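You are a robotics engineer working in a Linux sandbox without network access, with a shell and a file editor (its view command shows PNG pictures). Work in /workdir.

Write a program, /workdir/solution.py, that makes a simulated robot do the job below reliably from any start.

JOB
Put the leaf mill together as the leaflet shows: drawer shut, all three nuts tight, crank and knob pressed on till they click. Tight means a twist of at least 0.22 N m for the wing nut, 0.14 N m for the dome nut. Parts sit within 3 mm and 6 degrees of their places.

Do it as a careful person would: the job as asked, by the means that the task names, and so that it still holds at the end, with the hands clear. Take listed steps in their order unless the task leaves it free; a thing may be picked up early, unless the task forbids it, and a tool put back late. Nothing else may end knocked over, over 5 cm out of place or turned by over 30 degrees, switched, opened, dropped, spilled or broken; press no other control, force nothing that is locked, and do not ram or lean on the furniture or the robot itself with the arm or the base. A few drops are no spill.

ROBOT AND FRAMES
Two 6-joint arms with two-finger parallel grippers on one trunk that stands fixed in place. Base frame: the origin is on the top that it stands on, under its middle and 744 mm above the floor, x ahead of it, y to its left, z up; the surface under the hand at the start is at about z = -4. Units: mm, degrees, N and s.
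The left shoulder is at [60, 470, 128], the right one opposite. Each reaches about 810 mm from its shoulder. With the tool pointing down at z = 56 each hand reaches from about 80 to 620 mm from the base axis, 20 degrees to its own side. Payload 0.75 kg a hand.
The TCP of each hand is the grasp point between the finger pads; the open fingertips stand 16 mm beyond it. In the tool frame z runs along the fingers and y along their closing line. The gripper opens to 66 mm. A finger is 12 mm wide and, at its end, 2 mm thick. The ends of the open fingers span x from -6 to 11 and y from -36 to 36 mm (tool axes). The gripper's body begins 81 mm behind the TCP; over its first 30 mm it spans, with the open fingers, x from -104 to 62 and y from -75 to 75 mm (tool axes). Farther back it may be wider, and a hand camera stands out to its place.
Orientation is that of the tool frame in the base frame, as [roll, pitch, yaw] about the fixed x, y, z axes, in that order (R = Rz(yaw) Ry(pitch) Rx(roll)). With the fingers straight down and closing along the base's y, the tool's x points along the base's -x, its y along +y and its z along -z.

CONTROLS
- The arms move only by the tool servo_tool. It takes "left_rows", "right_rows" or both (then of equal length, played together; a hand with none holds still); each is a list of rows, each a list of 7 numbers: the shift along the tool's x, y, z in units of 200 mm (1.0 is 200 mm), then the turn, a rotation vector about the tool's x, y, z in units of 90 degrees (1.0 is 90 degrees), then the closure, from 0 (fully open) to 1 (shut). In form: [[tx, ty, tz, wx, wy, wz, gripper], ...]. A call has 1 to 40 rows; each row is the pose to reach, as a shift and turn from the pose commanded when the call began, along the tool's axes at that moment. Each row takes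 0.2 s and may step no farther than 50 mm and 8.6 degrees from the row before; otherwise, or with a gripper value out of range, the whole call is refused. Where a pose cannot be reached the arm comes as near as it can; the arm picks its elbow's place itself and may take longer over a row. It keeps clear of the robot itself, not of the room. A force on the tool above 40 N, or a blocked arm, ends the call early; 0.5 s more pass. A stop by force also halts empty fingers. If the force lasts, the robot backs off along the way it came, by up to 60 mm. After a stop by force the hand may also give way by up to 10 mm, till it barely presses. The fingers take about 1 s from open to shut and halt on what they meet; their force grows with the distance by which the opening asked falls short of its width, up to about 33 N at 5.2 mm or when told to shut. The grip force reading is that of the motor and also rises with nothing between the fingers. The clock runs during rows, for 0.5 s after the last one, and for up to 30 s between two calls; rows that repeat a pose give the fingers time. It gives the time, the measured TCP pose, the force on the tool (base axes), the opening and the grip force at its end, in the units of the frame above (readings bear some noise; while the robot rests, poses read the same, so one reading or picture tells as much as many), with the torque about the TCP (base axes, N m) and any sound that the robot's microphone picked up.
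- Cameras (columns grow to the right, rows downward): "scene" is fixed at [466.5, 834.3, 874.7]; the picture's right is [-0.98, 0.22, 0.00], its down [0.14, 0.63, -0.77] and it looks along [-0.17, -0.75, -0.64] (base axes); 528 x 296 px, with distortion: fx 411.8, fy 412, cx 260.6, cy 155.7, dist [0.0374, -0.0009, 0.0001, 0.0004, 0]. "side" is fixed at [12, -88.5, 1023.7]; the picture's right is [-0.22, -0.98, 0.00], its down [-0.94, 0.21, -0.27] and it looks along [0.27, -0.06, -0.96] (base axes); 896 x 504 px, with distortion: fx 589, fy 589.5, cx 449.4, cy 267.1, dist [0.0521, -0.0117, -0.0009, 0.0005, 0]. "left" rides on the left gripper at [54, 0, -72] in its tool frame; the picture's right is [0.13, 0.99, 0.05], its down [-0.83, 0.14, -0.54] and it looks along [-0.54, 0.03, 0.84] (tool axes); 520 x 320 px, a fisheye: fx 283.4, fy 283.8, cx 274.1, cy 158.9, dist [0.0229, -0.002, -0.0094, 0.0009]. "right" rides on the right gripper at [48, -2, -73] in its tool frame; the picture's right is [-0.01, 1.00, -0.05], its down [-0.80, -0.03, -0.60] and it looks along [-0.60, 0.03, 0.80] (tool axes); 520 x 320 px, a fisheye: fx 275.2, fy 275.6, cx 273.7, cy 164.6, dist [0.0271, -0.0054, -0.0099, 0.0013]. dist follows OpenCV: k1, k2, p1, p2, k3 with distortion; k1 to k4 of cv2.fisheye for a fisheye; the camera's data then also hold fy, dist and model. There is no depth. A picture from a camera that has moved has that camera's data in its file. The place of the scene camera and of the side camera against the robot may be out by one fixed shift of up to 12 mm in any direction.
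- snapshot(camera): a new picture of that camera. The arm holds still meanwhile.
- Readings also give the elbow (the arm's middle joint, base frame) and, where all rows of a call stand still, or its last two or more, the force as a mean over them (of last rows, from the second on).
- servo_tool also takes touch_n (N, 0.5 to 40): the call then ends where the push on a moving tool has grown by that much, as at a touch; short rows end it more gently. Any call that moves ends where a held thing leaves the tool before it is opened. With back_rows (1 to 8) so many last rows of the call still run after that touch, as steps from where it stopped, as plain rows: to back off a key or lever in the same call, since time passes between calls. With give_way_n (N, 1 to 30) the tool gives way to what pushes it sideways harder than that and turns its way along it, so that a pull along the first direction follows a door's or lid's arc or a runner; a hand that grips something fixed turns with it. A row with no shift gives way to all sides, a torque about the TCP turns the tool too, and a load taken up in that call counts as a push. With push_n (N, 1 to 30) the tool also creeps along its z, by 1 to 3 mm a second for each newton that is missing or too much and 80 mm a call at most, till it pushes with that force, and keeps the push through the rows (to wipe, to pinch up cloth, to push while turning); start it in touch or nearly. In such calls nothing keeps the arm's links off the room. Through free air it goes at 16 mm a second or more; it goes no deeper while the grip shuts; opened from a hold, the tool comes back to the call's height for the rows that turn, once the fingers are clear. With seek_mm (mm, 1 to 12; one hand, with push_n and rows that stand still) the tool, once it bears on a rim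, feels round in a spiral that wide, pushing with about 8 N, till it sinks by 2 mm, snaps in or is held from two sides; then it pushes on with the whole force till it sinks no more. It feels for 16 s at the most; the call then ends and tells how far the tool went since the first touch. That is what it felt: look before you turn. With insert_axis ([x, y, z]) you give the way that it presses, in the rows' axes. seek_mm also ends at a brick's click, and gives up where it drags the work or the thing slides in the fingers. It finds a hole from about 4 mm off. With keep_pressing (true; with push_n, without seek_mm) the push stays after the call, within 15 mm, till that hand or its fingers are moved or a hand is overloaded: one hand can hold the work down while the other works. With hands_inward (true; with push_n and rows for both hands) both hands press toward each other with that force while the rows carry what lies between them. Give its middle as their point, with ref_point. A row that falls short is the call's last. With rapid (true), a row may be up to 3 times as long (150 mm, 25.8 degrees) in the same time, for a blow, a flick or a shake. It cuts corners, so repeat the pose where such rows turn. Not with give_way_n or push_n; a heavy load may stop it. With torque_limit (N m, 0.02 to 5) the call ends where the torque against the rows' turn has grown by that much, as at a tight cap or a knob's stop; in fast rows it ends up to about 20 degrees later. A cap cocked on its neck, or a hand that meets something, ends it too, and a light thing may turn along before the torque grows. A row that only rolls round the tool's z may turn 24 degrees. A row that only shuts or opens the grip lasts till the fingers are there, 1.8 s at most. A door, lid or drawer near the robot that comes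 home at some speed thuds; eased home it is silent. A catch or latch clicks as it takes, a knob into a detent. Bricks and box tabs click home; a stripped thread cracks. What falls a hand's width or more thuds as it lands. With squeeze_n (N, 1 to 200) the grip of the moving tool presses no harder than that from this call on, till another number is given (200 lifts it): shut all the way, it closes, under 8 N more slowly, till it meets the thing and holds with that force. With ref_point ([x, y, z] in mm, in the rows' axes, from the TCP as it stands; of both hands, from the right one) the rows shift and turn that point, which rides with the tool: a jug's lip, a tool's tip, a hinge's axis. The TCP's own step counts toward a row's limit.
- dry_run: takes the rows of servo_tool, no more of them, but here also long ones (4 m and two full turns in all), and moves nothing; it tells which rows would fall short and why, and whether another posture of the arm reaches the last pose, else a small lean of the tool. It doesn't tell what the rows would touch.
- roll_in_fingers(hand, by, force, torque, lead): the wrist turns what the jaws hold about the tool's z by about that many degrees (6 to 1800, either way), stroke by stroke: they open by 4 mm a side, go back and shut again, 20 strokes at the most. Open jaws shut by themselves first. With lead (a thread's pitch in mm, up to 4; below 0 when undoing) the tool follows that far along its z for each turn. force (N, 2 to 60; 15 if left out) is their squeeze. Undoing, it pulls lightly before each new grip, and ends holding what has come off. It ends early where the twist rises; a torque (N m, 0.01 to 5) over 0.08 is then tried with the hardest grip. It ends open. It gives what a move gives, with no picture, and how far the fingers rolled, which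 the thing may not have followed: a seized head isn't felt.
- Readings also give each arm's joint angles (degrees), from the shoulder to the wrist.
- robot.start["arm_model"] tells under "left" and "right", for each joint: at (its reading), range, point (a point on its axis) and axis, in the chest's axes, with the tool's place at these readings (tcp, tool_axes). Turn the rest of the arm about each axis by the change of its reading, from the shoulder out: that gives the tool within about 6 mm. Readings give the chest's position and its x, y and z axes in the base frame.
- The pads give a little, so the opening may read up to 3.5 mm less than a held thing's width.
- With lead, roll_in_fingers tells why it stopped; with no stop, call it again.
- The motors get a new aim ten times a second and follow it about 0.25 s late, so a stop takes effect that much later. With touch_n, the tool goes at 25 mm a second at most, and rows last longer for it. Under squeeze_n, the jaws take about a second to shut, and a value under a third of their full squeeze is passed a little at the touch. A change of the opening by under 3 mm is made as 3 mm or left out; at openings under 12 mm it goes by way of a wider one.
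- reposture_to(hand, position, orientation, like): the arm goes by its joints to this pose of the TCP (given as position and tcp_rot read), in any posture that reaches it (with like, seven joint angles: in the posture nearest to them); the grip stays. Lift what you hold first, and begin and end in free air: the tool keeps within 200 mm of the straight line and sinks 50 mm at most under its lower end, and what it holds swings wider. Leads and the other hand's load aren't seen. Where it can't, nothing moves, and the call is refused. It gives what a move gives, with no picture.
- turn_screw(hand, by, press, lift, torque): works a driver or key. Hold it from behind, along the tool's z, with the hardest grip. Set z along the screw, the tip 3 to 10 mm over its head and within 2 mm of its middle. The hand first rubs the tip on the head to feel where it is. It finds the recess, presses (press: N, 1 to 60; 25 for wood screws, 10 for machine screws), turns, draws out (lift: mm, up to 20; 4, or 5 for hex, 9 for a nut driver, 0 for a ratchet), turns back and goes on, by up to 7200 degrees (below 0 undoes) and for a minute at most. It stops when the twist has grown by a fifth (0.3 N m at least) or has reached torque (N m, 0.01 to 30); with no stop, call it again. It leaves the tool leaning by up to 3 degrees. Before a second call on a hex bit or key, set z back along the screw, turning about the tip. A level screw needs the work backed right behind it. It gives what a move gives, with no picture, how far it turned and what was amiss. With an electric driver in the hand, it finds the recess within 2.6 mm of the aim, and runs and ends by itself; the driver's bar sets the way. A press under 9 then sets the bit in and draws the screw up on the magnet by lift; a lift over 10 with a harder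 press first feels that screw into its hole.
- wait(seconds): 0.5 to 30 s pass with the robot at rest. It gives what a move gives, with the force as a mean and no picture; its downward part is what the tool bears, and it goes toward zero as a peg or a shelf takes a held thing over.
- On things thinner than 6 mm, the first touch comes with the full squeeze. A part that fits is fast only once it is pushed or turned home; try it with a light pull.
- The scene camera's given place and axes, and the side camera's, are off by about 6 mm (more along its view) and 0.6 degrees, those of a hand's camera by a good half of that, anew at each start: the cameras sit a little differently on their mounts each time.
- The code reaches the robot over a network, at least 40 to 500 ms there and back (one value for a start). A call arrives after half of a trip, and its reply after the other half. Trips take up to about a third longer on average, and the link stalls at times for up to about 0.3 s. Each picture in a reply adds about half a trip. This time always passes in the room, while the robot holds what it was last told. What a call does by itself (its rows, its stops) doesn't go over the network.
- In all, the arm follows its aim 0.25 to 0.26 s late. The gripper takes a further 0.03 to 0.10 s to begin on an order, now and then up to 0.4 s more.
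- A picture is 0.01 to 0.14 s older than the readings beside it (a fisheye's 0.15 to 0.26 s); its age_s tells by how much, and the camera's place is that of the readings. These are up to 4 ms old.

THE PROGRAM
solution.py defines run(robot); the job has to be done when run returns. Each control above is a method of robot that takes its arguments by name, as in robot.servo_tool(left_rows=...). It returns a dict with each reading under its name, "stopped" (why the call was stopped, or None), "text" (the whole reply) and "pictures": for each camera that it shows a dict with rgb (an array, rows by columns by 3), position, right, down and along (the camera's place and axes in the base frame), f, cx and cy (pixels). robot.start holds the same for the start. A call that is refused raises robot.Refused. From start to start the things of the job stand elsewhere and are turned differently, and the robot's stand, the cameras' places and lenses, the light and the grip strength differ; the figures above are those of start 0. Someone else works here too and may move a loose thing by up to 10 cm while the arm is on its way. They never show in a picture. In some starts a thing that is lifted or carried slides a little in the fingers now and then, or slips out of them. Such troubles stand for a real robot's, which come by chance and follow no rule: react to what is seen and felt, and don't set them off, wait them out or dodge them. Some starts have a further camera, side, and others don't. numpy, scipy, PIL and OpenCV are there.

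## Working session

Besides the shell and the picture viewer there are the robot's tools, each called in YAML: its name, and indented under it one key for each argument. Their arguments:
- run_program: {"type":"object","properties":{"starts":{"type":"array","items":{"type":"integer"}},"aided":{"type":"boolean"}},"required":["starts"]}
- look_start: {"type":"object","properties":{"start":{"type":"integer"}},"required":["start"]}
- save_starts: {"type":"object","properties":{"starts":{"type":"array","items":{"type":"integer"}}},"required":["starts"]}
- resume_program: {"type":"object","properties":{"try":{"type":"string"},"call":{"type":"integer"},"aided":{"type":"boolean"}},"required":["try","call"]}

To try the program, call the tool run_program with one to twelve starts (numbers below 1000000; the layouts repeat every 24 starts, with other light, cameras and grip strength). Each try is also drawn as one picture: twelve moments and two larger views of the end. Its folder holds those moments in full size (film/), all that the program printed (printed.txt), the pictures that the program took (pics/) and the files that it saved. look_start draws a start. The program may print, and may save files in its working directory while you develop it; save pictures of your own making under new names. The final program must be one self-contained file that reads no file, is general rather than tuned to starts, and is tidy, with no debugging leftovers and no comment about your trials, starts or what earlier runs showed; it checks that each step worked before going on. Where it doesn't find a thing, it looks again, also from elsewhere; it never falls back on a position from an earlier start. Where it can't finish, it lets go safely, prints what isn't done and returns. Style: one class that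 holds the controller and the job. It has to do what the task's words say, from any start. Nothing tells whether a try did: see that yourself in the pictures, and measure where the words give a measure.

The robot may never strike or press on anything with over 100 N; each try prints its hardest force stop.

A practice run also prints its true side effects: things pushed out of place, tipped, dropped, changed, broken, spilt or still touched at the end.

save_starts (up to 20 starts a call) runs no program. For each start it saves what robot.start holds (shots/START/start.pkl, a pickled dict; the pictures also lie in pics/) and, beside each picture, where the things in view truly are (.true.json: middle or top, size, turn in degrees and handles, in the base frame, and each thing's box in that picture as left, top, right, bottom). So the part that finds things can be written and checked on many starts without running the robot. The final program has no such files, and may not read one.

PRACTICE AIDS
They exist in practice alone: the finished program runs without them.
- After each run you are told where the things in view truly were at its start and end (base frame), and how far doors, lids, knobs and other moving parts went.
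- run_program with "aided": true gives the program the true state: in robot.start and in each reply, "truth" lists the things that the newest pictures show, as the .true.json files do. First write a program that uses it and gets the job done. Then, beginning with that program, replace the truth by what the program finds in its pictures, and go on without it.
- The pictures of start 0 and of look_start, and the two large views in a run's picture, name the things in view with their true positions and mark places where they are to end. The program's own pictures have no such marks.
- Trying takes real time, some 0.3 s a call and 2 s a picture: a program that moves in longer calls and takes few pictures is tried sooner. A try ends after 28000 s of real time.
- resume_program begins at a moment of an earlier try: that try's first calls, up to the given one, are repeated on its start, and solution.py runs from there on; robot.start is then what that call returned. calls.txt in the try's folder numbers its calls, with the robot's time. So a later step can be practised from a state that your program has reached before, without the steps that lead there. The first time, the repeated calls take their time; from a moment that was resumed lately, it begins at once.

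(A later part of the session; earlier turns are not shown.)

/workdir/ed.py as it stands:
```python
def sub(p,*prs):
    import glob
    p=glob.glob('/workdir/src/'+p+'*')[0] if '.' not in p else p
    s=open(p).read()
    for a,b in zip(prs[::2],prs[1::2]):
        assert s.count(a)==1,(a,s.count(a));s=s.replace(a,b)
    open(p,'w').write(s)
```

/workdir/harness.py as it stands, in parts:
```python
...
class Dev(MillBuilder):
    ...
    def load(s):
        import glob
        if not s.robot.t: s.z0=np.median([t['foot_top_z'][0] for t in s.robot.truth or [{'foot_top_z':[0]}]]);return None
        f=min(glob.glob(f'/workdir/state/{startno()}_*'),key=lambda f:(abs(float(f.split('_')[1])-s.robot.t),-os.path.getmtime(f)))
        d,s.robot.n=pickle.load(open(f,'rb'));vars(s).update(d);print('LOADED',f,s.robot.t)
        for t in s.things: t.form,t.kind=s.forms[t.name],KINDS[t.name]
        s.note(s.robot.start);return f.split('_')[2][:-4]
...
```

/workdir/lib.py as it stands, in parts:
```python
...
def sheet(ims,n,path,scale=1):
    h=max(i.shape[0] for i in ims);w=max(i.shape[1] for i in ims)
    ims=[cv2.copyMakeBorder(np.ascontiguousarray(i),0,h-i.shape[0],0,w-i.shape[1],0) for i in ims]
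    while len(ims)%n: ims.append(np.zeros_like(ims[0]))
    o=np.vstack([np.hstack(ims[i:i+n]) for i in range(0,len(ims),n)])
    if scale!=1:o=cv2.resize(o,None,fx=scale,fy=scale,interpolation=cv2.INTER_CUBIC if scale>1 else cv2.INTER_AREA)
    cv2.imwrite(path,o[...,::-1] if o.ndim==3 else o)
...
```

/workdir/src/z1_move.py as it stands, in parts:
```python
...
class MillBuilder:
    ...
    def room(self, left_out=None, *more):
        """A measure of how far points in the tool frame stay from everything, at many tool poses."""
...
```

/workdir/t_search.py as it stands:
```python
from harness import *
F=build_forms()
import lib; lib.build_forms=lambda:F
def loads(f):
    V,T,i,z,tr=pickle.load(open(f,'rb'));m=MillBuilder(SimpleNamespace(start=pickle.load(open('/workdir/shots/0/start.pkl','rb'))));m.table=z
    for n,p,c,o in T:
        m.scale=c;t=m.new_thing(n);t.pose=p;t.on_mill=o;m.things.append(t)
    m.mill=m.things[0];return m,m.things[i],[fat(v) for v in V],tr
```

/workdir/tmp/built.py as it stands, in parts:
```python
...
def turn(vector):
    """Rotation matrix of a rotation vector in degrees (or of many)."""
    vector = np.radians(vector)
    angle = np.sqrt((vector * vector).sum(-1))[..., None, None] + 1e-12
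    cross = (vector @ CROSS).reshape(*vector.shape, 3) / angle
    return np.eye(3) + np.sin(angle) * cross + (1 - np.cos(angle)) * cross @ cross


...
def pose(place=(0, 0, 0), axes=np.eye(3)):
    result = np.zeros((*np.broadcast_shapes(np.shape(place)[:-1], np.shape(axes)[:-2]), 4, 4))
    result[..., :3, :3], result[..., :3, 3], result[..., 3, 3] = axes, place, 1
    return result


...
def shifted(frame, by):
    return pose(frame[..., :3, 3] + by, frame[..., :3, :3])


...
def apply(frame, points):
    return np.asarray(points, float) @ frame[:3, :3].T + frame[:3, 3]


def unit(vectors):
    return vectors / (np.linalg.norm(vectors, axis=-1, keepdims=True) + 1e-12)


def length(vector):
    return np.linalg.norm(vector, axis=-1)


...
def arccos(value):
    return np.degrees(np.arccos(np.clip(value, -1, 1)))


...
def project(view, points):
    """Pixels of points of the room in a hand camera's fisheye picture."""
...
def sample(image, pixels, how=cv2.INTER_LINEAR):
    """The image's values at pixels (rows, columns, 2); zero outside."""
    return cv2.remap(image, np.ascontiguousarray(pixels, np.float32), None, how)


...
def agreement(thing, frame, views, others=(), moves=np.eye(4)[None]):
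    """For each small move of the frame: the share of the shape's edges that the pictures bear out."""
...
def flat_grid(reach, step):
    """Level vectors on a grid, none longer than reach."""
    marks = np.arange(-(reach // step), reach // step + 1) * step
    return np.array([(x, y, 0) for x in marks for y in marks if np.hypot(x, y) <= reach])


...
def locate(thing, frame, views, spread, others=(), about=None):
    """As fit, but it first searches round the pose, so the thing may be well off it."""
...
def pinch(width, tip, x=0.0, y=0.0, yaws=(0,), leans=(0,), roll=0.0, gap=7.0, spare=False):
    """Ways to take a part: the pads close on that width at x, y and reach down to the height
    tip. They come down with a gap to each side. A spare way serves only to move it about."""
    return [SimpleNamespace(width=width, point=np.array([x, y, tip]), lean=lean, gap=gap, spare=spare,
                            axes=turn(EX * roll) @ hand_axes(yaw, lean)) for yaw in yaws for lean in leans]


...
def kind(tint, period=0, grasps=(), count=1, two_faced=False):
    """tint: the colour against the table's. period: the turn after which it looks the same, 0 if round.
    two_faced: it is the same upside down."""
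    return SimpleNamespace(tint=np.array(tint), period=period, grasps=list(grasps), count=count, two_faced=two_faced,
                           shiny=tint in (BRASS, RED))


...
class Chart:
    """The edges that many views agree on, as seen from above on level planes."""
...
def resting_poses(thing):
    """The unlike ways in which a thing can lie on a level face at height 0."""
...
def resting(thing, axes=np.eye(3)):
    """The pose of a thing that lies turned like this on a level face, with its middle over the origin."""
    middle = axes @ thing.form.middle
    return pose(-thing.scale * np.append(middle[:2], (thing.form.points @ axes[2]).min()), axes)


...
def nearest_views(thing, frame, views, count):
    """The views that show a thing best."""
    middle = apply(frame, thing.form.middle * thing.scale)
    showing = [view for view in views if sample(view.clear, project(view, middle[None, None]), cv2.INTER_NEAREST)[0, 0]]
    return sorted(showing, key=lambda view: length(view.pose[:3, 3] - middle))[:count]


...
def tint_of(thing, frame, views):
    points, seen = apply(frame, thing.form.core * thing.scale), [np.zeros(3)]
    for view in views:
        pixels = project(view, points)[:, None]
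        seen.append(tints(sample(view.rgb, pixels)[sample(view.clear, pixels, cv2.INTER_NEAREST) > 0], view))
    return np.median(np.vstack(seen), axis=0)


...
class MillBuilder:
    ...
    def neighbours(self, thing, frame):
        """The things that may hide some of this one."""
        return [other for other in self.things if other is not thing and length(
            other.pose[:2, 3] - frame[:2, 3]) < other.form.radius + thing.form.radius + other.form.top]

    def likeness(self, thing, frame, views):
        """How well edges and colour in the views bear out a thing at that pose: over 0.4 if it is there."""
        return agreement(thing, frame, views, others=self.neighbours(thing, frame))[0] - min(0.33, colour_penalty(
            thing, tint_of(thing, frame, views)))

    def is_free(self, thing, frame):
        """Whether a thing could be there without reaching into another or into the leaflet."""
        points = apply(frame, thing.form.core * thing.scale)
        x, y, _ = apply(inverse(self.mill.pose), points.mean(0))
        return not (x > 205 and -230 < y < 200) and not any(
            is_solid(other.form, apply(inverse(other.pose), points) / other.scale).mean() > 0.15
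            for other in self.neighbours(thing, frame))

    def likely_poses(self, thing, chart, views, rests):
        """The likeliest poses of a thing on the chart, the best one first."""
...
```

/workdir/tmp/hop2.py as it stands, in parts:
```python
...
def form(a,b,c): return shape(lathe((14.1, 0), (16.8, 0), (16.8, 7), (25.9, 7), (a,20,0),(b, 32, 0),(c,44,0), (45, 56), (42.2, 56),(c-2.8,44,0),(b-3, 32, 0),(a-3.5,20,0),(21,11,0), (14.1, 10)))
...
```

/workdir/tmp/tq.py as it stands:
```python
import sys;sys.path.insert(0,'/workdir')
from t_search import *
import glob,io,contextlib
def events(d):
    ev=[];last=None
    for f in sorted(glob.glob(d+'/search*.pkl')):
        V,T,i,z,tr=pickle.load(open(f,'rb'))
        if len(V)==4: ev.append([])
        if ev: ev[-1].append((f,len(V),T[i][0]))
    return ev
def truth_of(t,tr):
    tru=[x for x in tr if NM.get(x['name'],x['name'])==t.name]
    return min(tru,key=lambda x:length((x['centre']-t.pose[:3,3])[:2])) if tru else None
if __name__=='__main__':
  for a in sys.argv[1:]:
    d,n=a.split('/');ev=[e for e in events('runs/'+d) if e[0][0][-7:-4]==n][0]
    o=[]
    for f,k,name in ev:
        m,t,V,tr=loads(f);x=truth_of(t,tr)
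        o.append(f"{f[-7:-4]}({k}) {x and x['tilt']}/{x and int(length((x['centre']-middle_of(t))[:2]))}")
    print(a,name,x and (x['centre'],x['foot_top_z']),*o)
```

View /workdir/tmp/a.png

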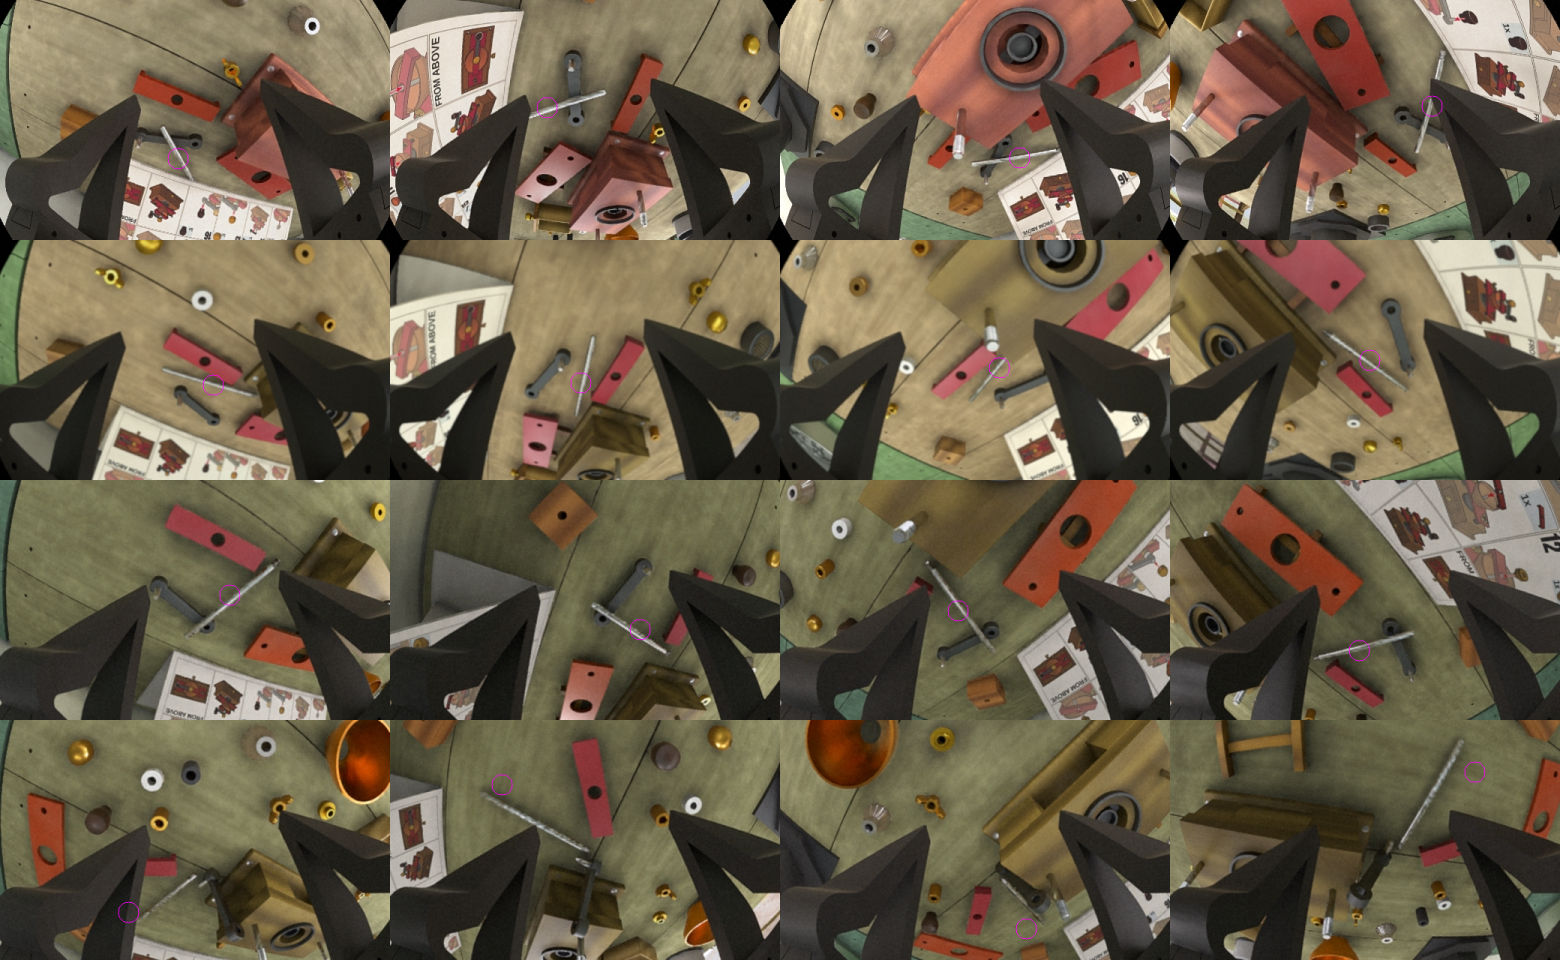

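```bash
cd /workdir && rm -rf tmp/src_v5 && cp -r src tmp/src_v5 && cat ed.py && grep -n "radius" src/c_shape.py && python - <<'E'
from ed import sub
sub('f_', '''        groups = [bands == band for band in np.argsort(-sizes)[:3] if sizes[band] > 0.2 * sizes.max()]
''','''        groups = [bands == band for band in np.argsort(-sizes)[:3 if rest[2, 2] > 0.9999 else 7] if sizes[band] > 0.2 * sizes.max()]
''',
'''            self.layers = dict(list(self.layers.items())[-5:])
''','''            self.layers = dict(list(self.layers.items())[-7:])
''')
E
cat > tmp/tq3.py <<'E'
import sys;sys.path.insert(0,'/workdir');sys.path.insert(0,'/workdir/tmp')
from tq import *
ims=[]
for a in sys.argv[1:]:
    d,n=a.split('/');m,t,V,tr=loads(f'runs/{d}/search{n}.pkl');x=truth_of(t,tr);t0=time.time()
    c=np.array(x['centre']);best=[]
    for yaw in np.arange(0,360,3):
        f=shifted(resting(t,turn(EZ*yaw)@turn(EY*x['tilt'])),(*c[:2],m.table))
        g=flat_grid(8,2);s=agreement(t,f,V,moves=pose(g));best.append((s.max(),shifted(f,g[s.argmax()])))
    f=max(best,key=lambda b:b[0])[1];f,q=locate(t,f,V,[3,3,2,1,1,1],about=pose(c))
    print(a,round(q,2),round(agreement(t,f,V)[0],2),tint_of(t,f,V).round(2),arccos(f[2,2]).round())
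    pickle.dump(f,open(f'tmp/sp_{d[-2:]}_{n}.pkl','wb'))
    for v in V:
        zs=np.arange(-10,156,.5);ax=f[:3,2];side=unit(np.cross(ax,v.pose[:3,3]-c))
        G=f[:3,3]+zs[None,:,None]*t.scale*ax+np.arange(-8,8.1,.5)[:,None,None]*side
        ims.append(cv2.resize(sample(v.rgb,project(v,G)),None,fx=1.2,fy=1.2))
    while len(ims)%4: ims.append(ims[-1]*0)
sheet(ims,4,'tmp/a.png')
E
python tmp/tq3.py 044_start50/006 044_start52/006 044_start52/007 044_start53/006 044_start54/006 044_start54/007
```

```text
def sub(p,*prs):
    import glob
    p=glob.glob('/workdir/src/'+p+'*')[0] if '.' not in p else p
    s=open(p).read()
    for a,b in zip(prs[::2],prs[1::2]):
        assert s.count(a)==1,(a,s.count(a));s=s.replace(a,b)
    open(p,'w').write(s)
6:    """A body of revolution. Its profile lists (radius, height) from the bottom to the top;
29:        radius, height = np.hypot(local[..., 0], local[..., 1]), local[..., 2]
30:        result = np.zeros(radius.shape, bool)
33:                result ^= ((height > z) != (height > z + dz)) & (radius < r + dr * (height - z) / dz)
59:def rod(radius, low, high, x=0.0, y=0.0):
60:    return lathe((0, low), (radius, low), (radius, high), (0, high), at=pose((x, y, 0)))
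89:                           radius=np.linalg.norm(points[:, :2], axis=1).max())
044_start50/006 0.5 0.76 [ 0.17 -0.11 -0.16] 97.0
044_start52/006 0.41 0.64 [ 0.19 -0.1  -0.24] 90.0
044_start52/007 0.4 0.58 [ 0.01 -0.01 -0.25] 90.0
044_start53/006 0.31 0.45 [-0.06 -0.09 -0.15] 89.0
044_start54/006 0.41 0.75 [ 0.19 -0.06 -0.21] 97.0
044_start54/007 0.43 0.69 [ 0.09 -0.03 -0.19] 96.0
```

View /workdir/tmp/a.png

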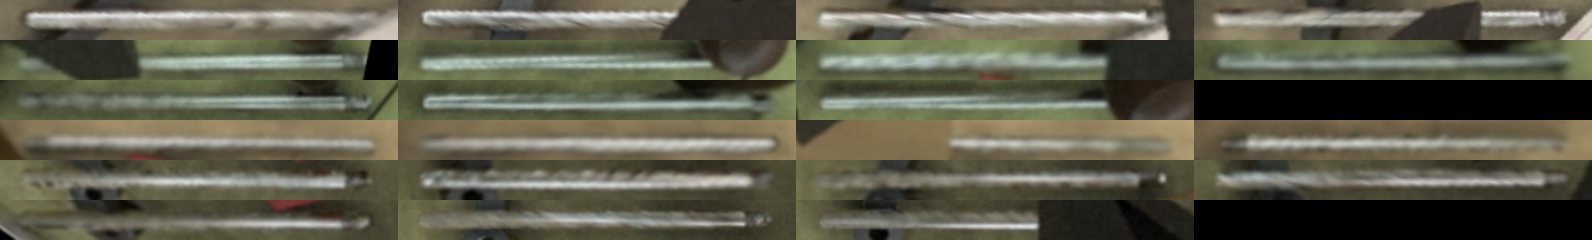

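```bash
cd /workdir && sed -n 72,92p src/c_shape.py && python - <<'E'
from ed import sub
sub('e_', 'kind((-0.3, 0.0, 0.0), 0, pinch(7, 85)', 'kind((0.05, -0.06, -0.17), 0, pinch(7, 85)')
sub('f_', '''def tipped_poses(thing):''', '''def propped_poses(thing, rests):
    """Ways to lie much like one of these, but with a side up on something else."""
    size = np.ptp(thing.form.points, axis=0)
    return [resting(thing, turn(axis * count * min(12, 600 / (np.abs(np.cross(axis, EZ) @ rest[:3, :3]) @ size))) @ rest[:3, :3])
            for rest in rests for axis in (EY, EX)[:1 + bool(thing.kind.period)]
            for count in (1, 2, 3, -1, -2, -3)[:6 if thing.kind.period == 360 or abs(rest[2, 2]) < 0.99 else 3]]


def tipped_poses(thing):''',
'''def tint_of(thing, frame, views):
    points, seen = apply(frame, thing.form.core * thing.scale), [np.zeros(3)]
''','''def tint_at(points, views):
    seen = [np.zeros(3)]
''')
sub('z2', '''            thing, tint_of(thing, frame, views)))''','''            thing, tint_at(apply(frame, thing.form.core * thing.scale), views)))''',
'''    def likely_poses(self, thing, chart, views, rests):
        """The likeliest poses of a thing on the chart, the best one first."""
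        spots, results = [], []
        for rest in rests:
            period = thing.kind.period if abs(rest[2, 2]) > 0.99 else 360
            yaws = np.arange(0, period or 1, min(12, 260 / thing.form.radius))
            spots += [(score, frame, period) for score, frame in chart.spots(thing, rest, yaws, 60) if self.is_free(thing, frame)]
        for _, frame, period in sorted(spots, key=lambda spot: -spot[0])[:4 + len(rests)]:
            near = nearest_views(thing, frame, views, 4)
''','''    def likely_poses(self, thing, chart, views, rests, propped=False):
        """The likeliest poses of a thing on the chart, the best one first."""
        spots, results, clearance = [], [], self.room(thing)
        for rest in rests:
            period = thing.kind.period if abs(rest[2, 2]) > 0.9999 else 360
            yaws = np.arange(0, period or 1, min(12, 220 / length(apply(rest, thing.form.points)[:, :2]).max()))
            spots += [(score, frame, period) for score, frame in chart.spots(thing, rest, yaws, 60) if self.is_free(thing, frame)
                      and (not propped or clearance(frame, thing.form.skin[::4] * thing.scale, 15) < 12)]
        for _, frame, period in sorted(spots, key=lambda spot: -spot[0])[:4 + len(rests)]:
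            near = nearest_views(thing, frame, views, 4 if len(rests) == 1 else 7)
''',
'''            frame, quality = fit(thing, frame, near, [3, 3, 0, 0, 0, 8 * bool(period)], reaches=(2, 1.2), about=pose(frame[:3, 3]))
''','''            spread = [3, 3, *np.multiply(propped, (2, 6, 6)), 8 * bool(period)]
            middle = pose(apply(frame, thing.form.middle * thing.scale))
            frame, quality = fit(thing, frame, near, spread, reaches=(4, 3, 2, 1.2)[0 if propped else 2:], about=middle)
''')
E
grep -n "tint_of" src/*.py *.py | head
cat > tmp/tq4.py <<'E'
import sys;sys.path.insert(0,'/workdir');sys.path.insert(0,'/workdir/tmp')
from tq import *
for a in sys.argv[1:]:
    d,n=a.split('/');m,t,V,tr=loads(f'runs/{d}/search{n}.pkl');x=truth_of(t,tr);t0=time.time()
    spot=t.pose[:3,3];ch=Chart(V,m.table,*np.clip([spot[:2]-270,spot[:2]+270],*TABLE));o=[]
    R=resting_poses(t)
    for propped in (False,True):
        rests=[shifted(r,EZ*m.table) for r in (propped_poses(t,R) if propped else R)]
        with contextlib.redirect_stdout(io.StringIO()): P=m.likely_poses(t,ch,V,rests,propped)
        o.append(f"{len(rests)}: "+' '.join(f"{m.likeness(t,f,V):.2f}/d{length((apply(f,t.form.middle*t.scale)-x['centre'])[:2]):.0f}/t{arccos(f[2,2]):.0f}" for f in P[:3])+f" {time.time()-t0:.0f}s")
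    print(a[9:],t.name,x['tilt'],*o,sep=' | ')
E
export OMP_NUM_THREADS=1; (timeout 560 python tmp/tq4.py 044_start53/106 044_start50/013 044_start54/109 042_start39/003 041_start38/036 > tmp/o1.txt 2>&1 &); sleep 2; timeout 560 python tmp/tq4.py 044_start50/006 044_start52/006 044_start53/006 044_start54/006 044_start52/061 044_start53/091; sleep 30; cat tmp/o1.txt
```

```text
    rows = [body[0] for body in bodies]
    for cut, _ in holes:
        rows.append(cut * [1, 1, 1, 1, 1, 1, -1, -1, 1, -1, -1, 1, 1])
    rows = np.vstack(rows)
    points, first, second, sharp = rows[:, :3], rows[:, 6:9], rows[:, 9:12], rows[:, 12] > 0
    buried = inside(points + 0.3 * unit(first + second))
    flush = inside(points + 0.3 * (first - second)) != inside(points + 0.3 * (second - first))
    rows = rows[~buried & ~(flush & sharp) & inside(points - 0.3 * unit(first + second))]
    low, high = np.floor(points.min(0)) - 1, np.ceil(points.max(0)) + 2
    across = np.stack(np.meshgrid(0, *map(np.arange, low[1:], high[1:]), indexing="ij"), -1)[0]
    solid = np.array([inside(across + EX * x) for x in np.arange(low[0], high[0])])
    cells, skin = np.argwhere(solid) + low, np.argwhere(solid & ~binary_erosion(solid)) + low
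    skin = skin[np.unique(skin // 2.5, axis=0, return_index=True)[1]]
    return SimpleNamespace(points=rows[:, :3], along=rows[:, 3:6], first=rows[:, 6:9], second=rows[:, 9:12],
                           sharp=rows[:, 12] > 0, low=low, solid=solid, top=points[:, 2].max(),
                           middle=cells.mean(0), core=np.random.default_rng(0).choice(cells, 150), skin=skin,
                           radius=np.linalg.norm(points[:, :2], axis=1).max())


def is_solid(form, points):
50/006 | spindle | 97 | 1: 0.34/d184/t90 0.27/d50/t90 0.18/d185/t90 1s | 6: 0.29/d52/t77 0.23/d310/t81 0.26/d53/t77 3s
52/006 | spindle | 90 | 1: 0.24/d15/t90 0.13/d15/t90 0.13/d20/t90 1s | 6: 0.19/d148/t78 0.09/d17/t75 0.04/d136/t75 3s
53/006 | spindle | 90 | 1: 0.25/d169/t90 0.15/d299/t90 0.05/d186/t90 0s | 6: 0.20/d193/t72 0.14/d164/t78 0.13/d247/t82 3s
54/006 | spindle | 96 | 1: 0.38/d211/t90 0.24/d100/t90 0.03/d228/t90 0s | 6: 0.11/d208/t78 0.06/d196/t76 0.10/d186/t78 3s
52/061 | clamp plate | 4 | 2: 0.50/d1/t0 0.11/d3/t90 0.05/d275/t90 1s | 18: 0.76/d2/t4 0.76/d2/t4 0.76/d2/t4 25s
53/091 | drawer | 0 | 4: 0.66/d8/t0 0.49/d10/t177 -0.10/d191/t90 3s | 48: -0.07/d177/t125 -0.06/d179/t56 -0.11/d197/t97 36s
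53/106 | cone burr | 27 | 3: 0.19/d169/t108 0.16/d156/t108 0.10/d99/t180 1s | 12: 0.11/d233/t87 0.11/d233/t98 0.08/d195/t83 5s
50/013 | clamp plate | 10 | 2: 0.04/d231/t90 0.04/d82/t90 -0.00/d21/t90 1s | 18: 0.13/d117/t80 0.05/d142/t75 0.10/d5/t91 17s
54/109 | bearing bar | 7 | 3: 0.37/d8/t0 0.02/d107/t0 0.09/d179/t90 1s | 24: 0.75/d6/t7 0.75/d6/t7 0.75/d6/t7 16s
39/003 | drawer | 8 | 4: 0.48/d4/t177 0.06/d35/t90 0.05/d34/t90 3s | 48: 0.13/d70/t114 0.11/d48/t115 0.11/d37/t91 34s
38/036 | wing nut | 125 | 6: 0.51/d4/t125 0.24/d6/t90 0.24/d5/t90 2s | 60: 0.27/d252/t62 0.23/d253/t69 0.21/d253/t61 21s
```

```bash
cd /workdir && python - <<'E'
from ed import sub
sub('z2', '''            spots += [(score, frame, period) for score, frame in chart.spots(thing, rest, yaws, 60) if self.is_free(thing, frame)
                      and (not propped or clearance(frame, thing.form.skin[::4] * thing.scale, 15) < 12)]
        for _, frame, period in sorted(spots, key=lambda spot: -spot[0])[:4 + len(rests)]:
''','''            spots += islice(((frame, period) for _, frame in chart.spots(thing, rest, yaws, 60) if self.is_free(thing, frame) and (
                not propped or clearance(frame, thing.form.skin * thing.scale, 25) < 20)), 3 if propped else 5)
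        for frame, period in spots:
''')
sub('f_','''        weights = 1 / (np.abs(unit(along[:, :2]) @ unit(along[:, :2]).T) > 0.94).sum(1)  # all directions count alike
''','''        weights = 1 / (np.abs(unit(along[:, :2]) @ unit(along[:, :2]).T) > 0.94).sum(1)  # all directions count alike
        weights **= 1 if rest[2, 2] > 0.9999 else WP[0]
''','''class Chart:''','''WP = [0.4] #D
class Chart:''')
E
export OMP_NUM_THREADS=1; (timeout 560 python tmp/tq4.py 044_start53/106 044_start50/013 044_start54/109 042_start39/003 041_start38/036 > tmp/o1.txt 2>&1 &); sleep 2; timeout 560 python tmp/tq4.py 044_start50/006 044_start52/006 044_start53/006 044_start54/006 044_start52/061 044_start53/091; sleep 60; cat tmp/o1.txt
```

```text
50/006 | spindle | 97 | 1: 0.50/d64/t90 0.48/d56/t90 0.48/d59/t90 0s | 6: 0.78/d3/t97 0.78/d3/t97 0.76/d4/t83 5s
52/006 | spindle | 90 | 1: 0.70/d2/t90 0.65/d12/t90 0.60/d26/t90 0s | 6: 0.72/d3/t90 0.70/d5/t90 0.67/d12/t90 4s
53/006 | spindle | 90 | 1: 0.49/d114/t90 0.49/d116/t90 0.59/d4/t90 0s | 6: 0.62/d12/t90 0.54/d125/t90 0.49/d123/t90 4s
54/006 | spindle | 96 | 1: 0.48/d126/t90 0.46/d133/t90 0.38/d163/t90 1s | 6: 0.75/d6/t96 0.73/d7/t84 0.70/d16/t84 4s
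52/061 | clamp plate | 4 | 2: 0.50/d1/t0 0.27/d12/t0 0.23/d13/t0 1s | 18: 0.76/d2/t4 0.76/d2/t4 0.76/d2/t4 25s
53/091 | drawer | 0 | 4: 0.66/d8/t0 0.47/d29/t0 0.44/d21/t0 4s | 48: 0.73/d7/t3 0.73/d7/t3 0.73/d7/t3 66s
53/106 | cone burr | 27 | 3: 0.25/d7/t0 0.17/d146/t180 0.13/d42/t0 1s | 12: 0.55/d1/t26 0.54/d1/t27 0.49/d3/t19 5s
50/013 | clamp plate | 10 | 2: 0.07/d281/t0 0.11/d240/t90 -0.00/d200/t0 1s | 18: 0.28/d135/t74 0.29/d134/t106 0.35/d48/t10 20s
54/109 | bearing bar | 7 | 3: 0.37/d8/t0 0.22/d4/t90 0.14/d244/t180 1s | 24: 0.75/d6/t7 0.75/d6/t7 0.75/d6/t7 17s
39/003 | drawer | 8 | 4: 0.41/d8/t0 0.48/d4/t177 0.35/d23/t0 3s | 48: 0.66/d6/t8 0.66/d6/t8 0.66/d6/t8 55s
38/036 | wing nut | 125 | 6: 0.51/d4/t125 0.15/d298/t0 0.19/d293/t51 3s | 60: 0.42/d297/t118 0.51/d4/t127 0.51/d4/t127 30s
```

```bash
cd /workdir && cat > tmp/tq5.py <<'E'
import sys;sys.path.insert(0,'/workdir');sys.path.insert(0,'/workdir/tmp')
from tq import *
for a in '044_start50/006 044_start52/006 044_start52/007 044_start53/006 044_start54/006 044_start54/007'.split():
    d,n=a.split('/');m,t,V,tr=loads(f'runs/{d}/search{n}.pkl');x=truth_of(t,tr);f=pickle.load(open(f'tmp/sp_{d[-2:]}_{n}.pkl','rb'))
    zs=np.arange(-16,16.1,1)
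    for g in (f,f@pose(EZ*145*t.scale,turn(EX*180))):
        s=agreement(t,g,V,m.neighbours(t,g),pose(np.outer(zs,g[:3,2])))
        h=g@pose(EZ*zs[s.argmax()])
        B=[tint_at(apply(h,np.outer(np.arange(z,z+6,.5),EZ)*t.scale),V)[0] for z in (126,137)]
        print(a[9:],zs[s.argmax()],round(s.max(),3),(s[::4]*100).round().astype(int),np.round(B,2),round(B[0]-B[1],2))
E
python tmp/tq5.py
```

```text
50/006 0.0 0.764 [63 67 69 71 76 72 69 65 62] [0.2  0.11] 0.09
50/006 1.0 0.748 [60 62 66 70 75 69 67 65 62] [0.25 0.26] -0.01
52/006 -1.0 0.645 [58 60 61 63 64 61 58 56 54] [ 0.08 -0.2 ] 0.28
52/006 0.0 0.677 [58 59 61 64 68 66 64 63 62] [0.36 0.23] 0.13
52/007 0.0 0.576 [50 52 51 53 58 52 50 50 46] [ 0.07 -0.54] 0.6
52/007 0.0 0.617 [49 52 51 53 62 55 55 57 53] [0.28 0.24] 0.04
53/006 1.0 0.496 [41 43 45 47 49 48 46 45 43] [-0.   -0.03] 0.02
53/006 0.0 0.512 [42 45 46 49 51 48 46 45 43] [ 0.07 -0.28] 0.35
54/006 0.0 0.75 [63 68 67 70 75 68 68 66 64] [0.39 0.  ] 0.38
54/006 1.0 0.731 [62 64 67 69 73 71 68 69 65] [0.21 0.12] 0.08
54/007 0.0 0.69 [57 60 62 65 69 65 64 61 58] [-0.07  0.02] -0.09
54/007 0.0 0.669 [56 58 61 62 67 64 62 61 57] [0.19 0.15] 0.04
```

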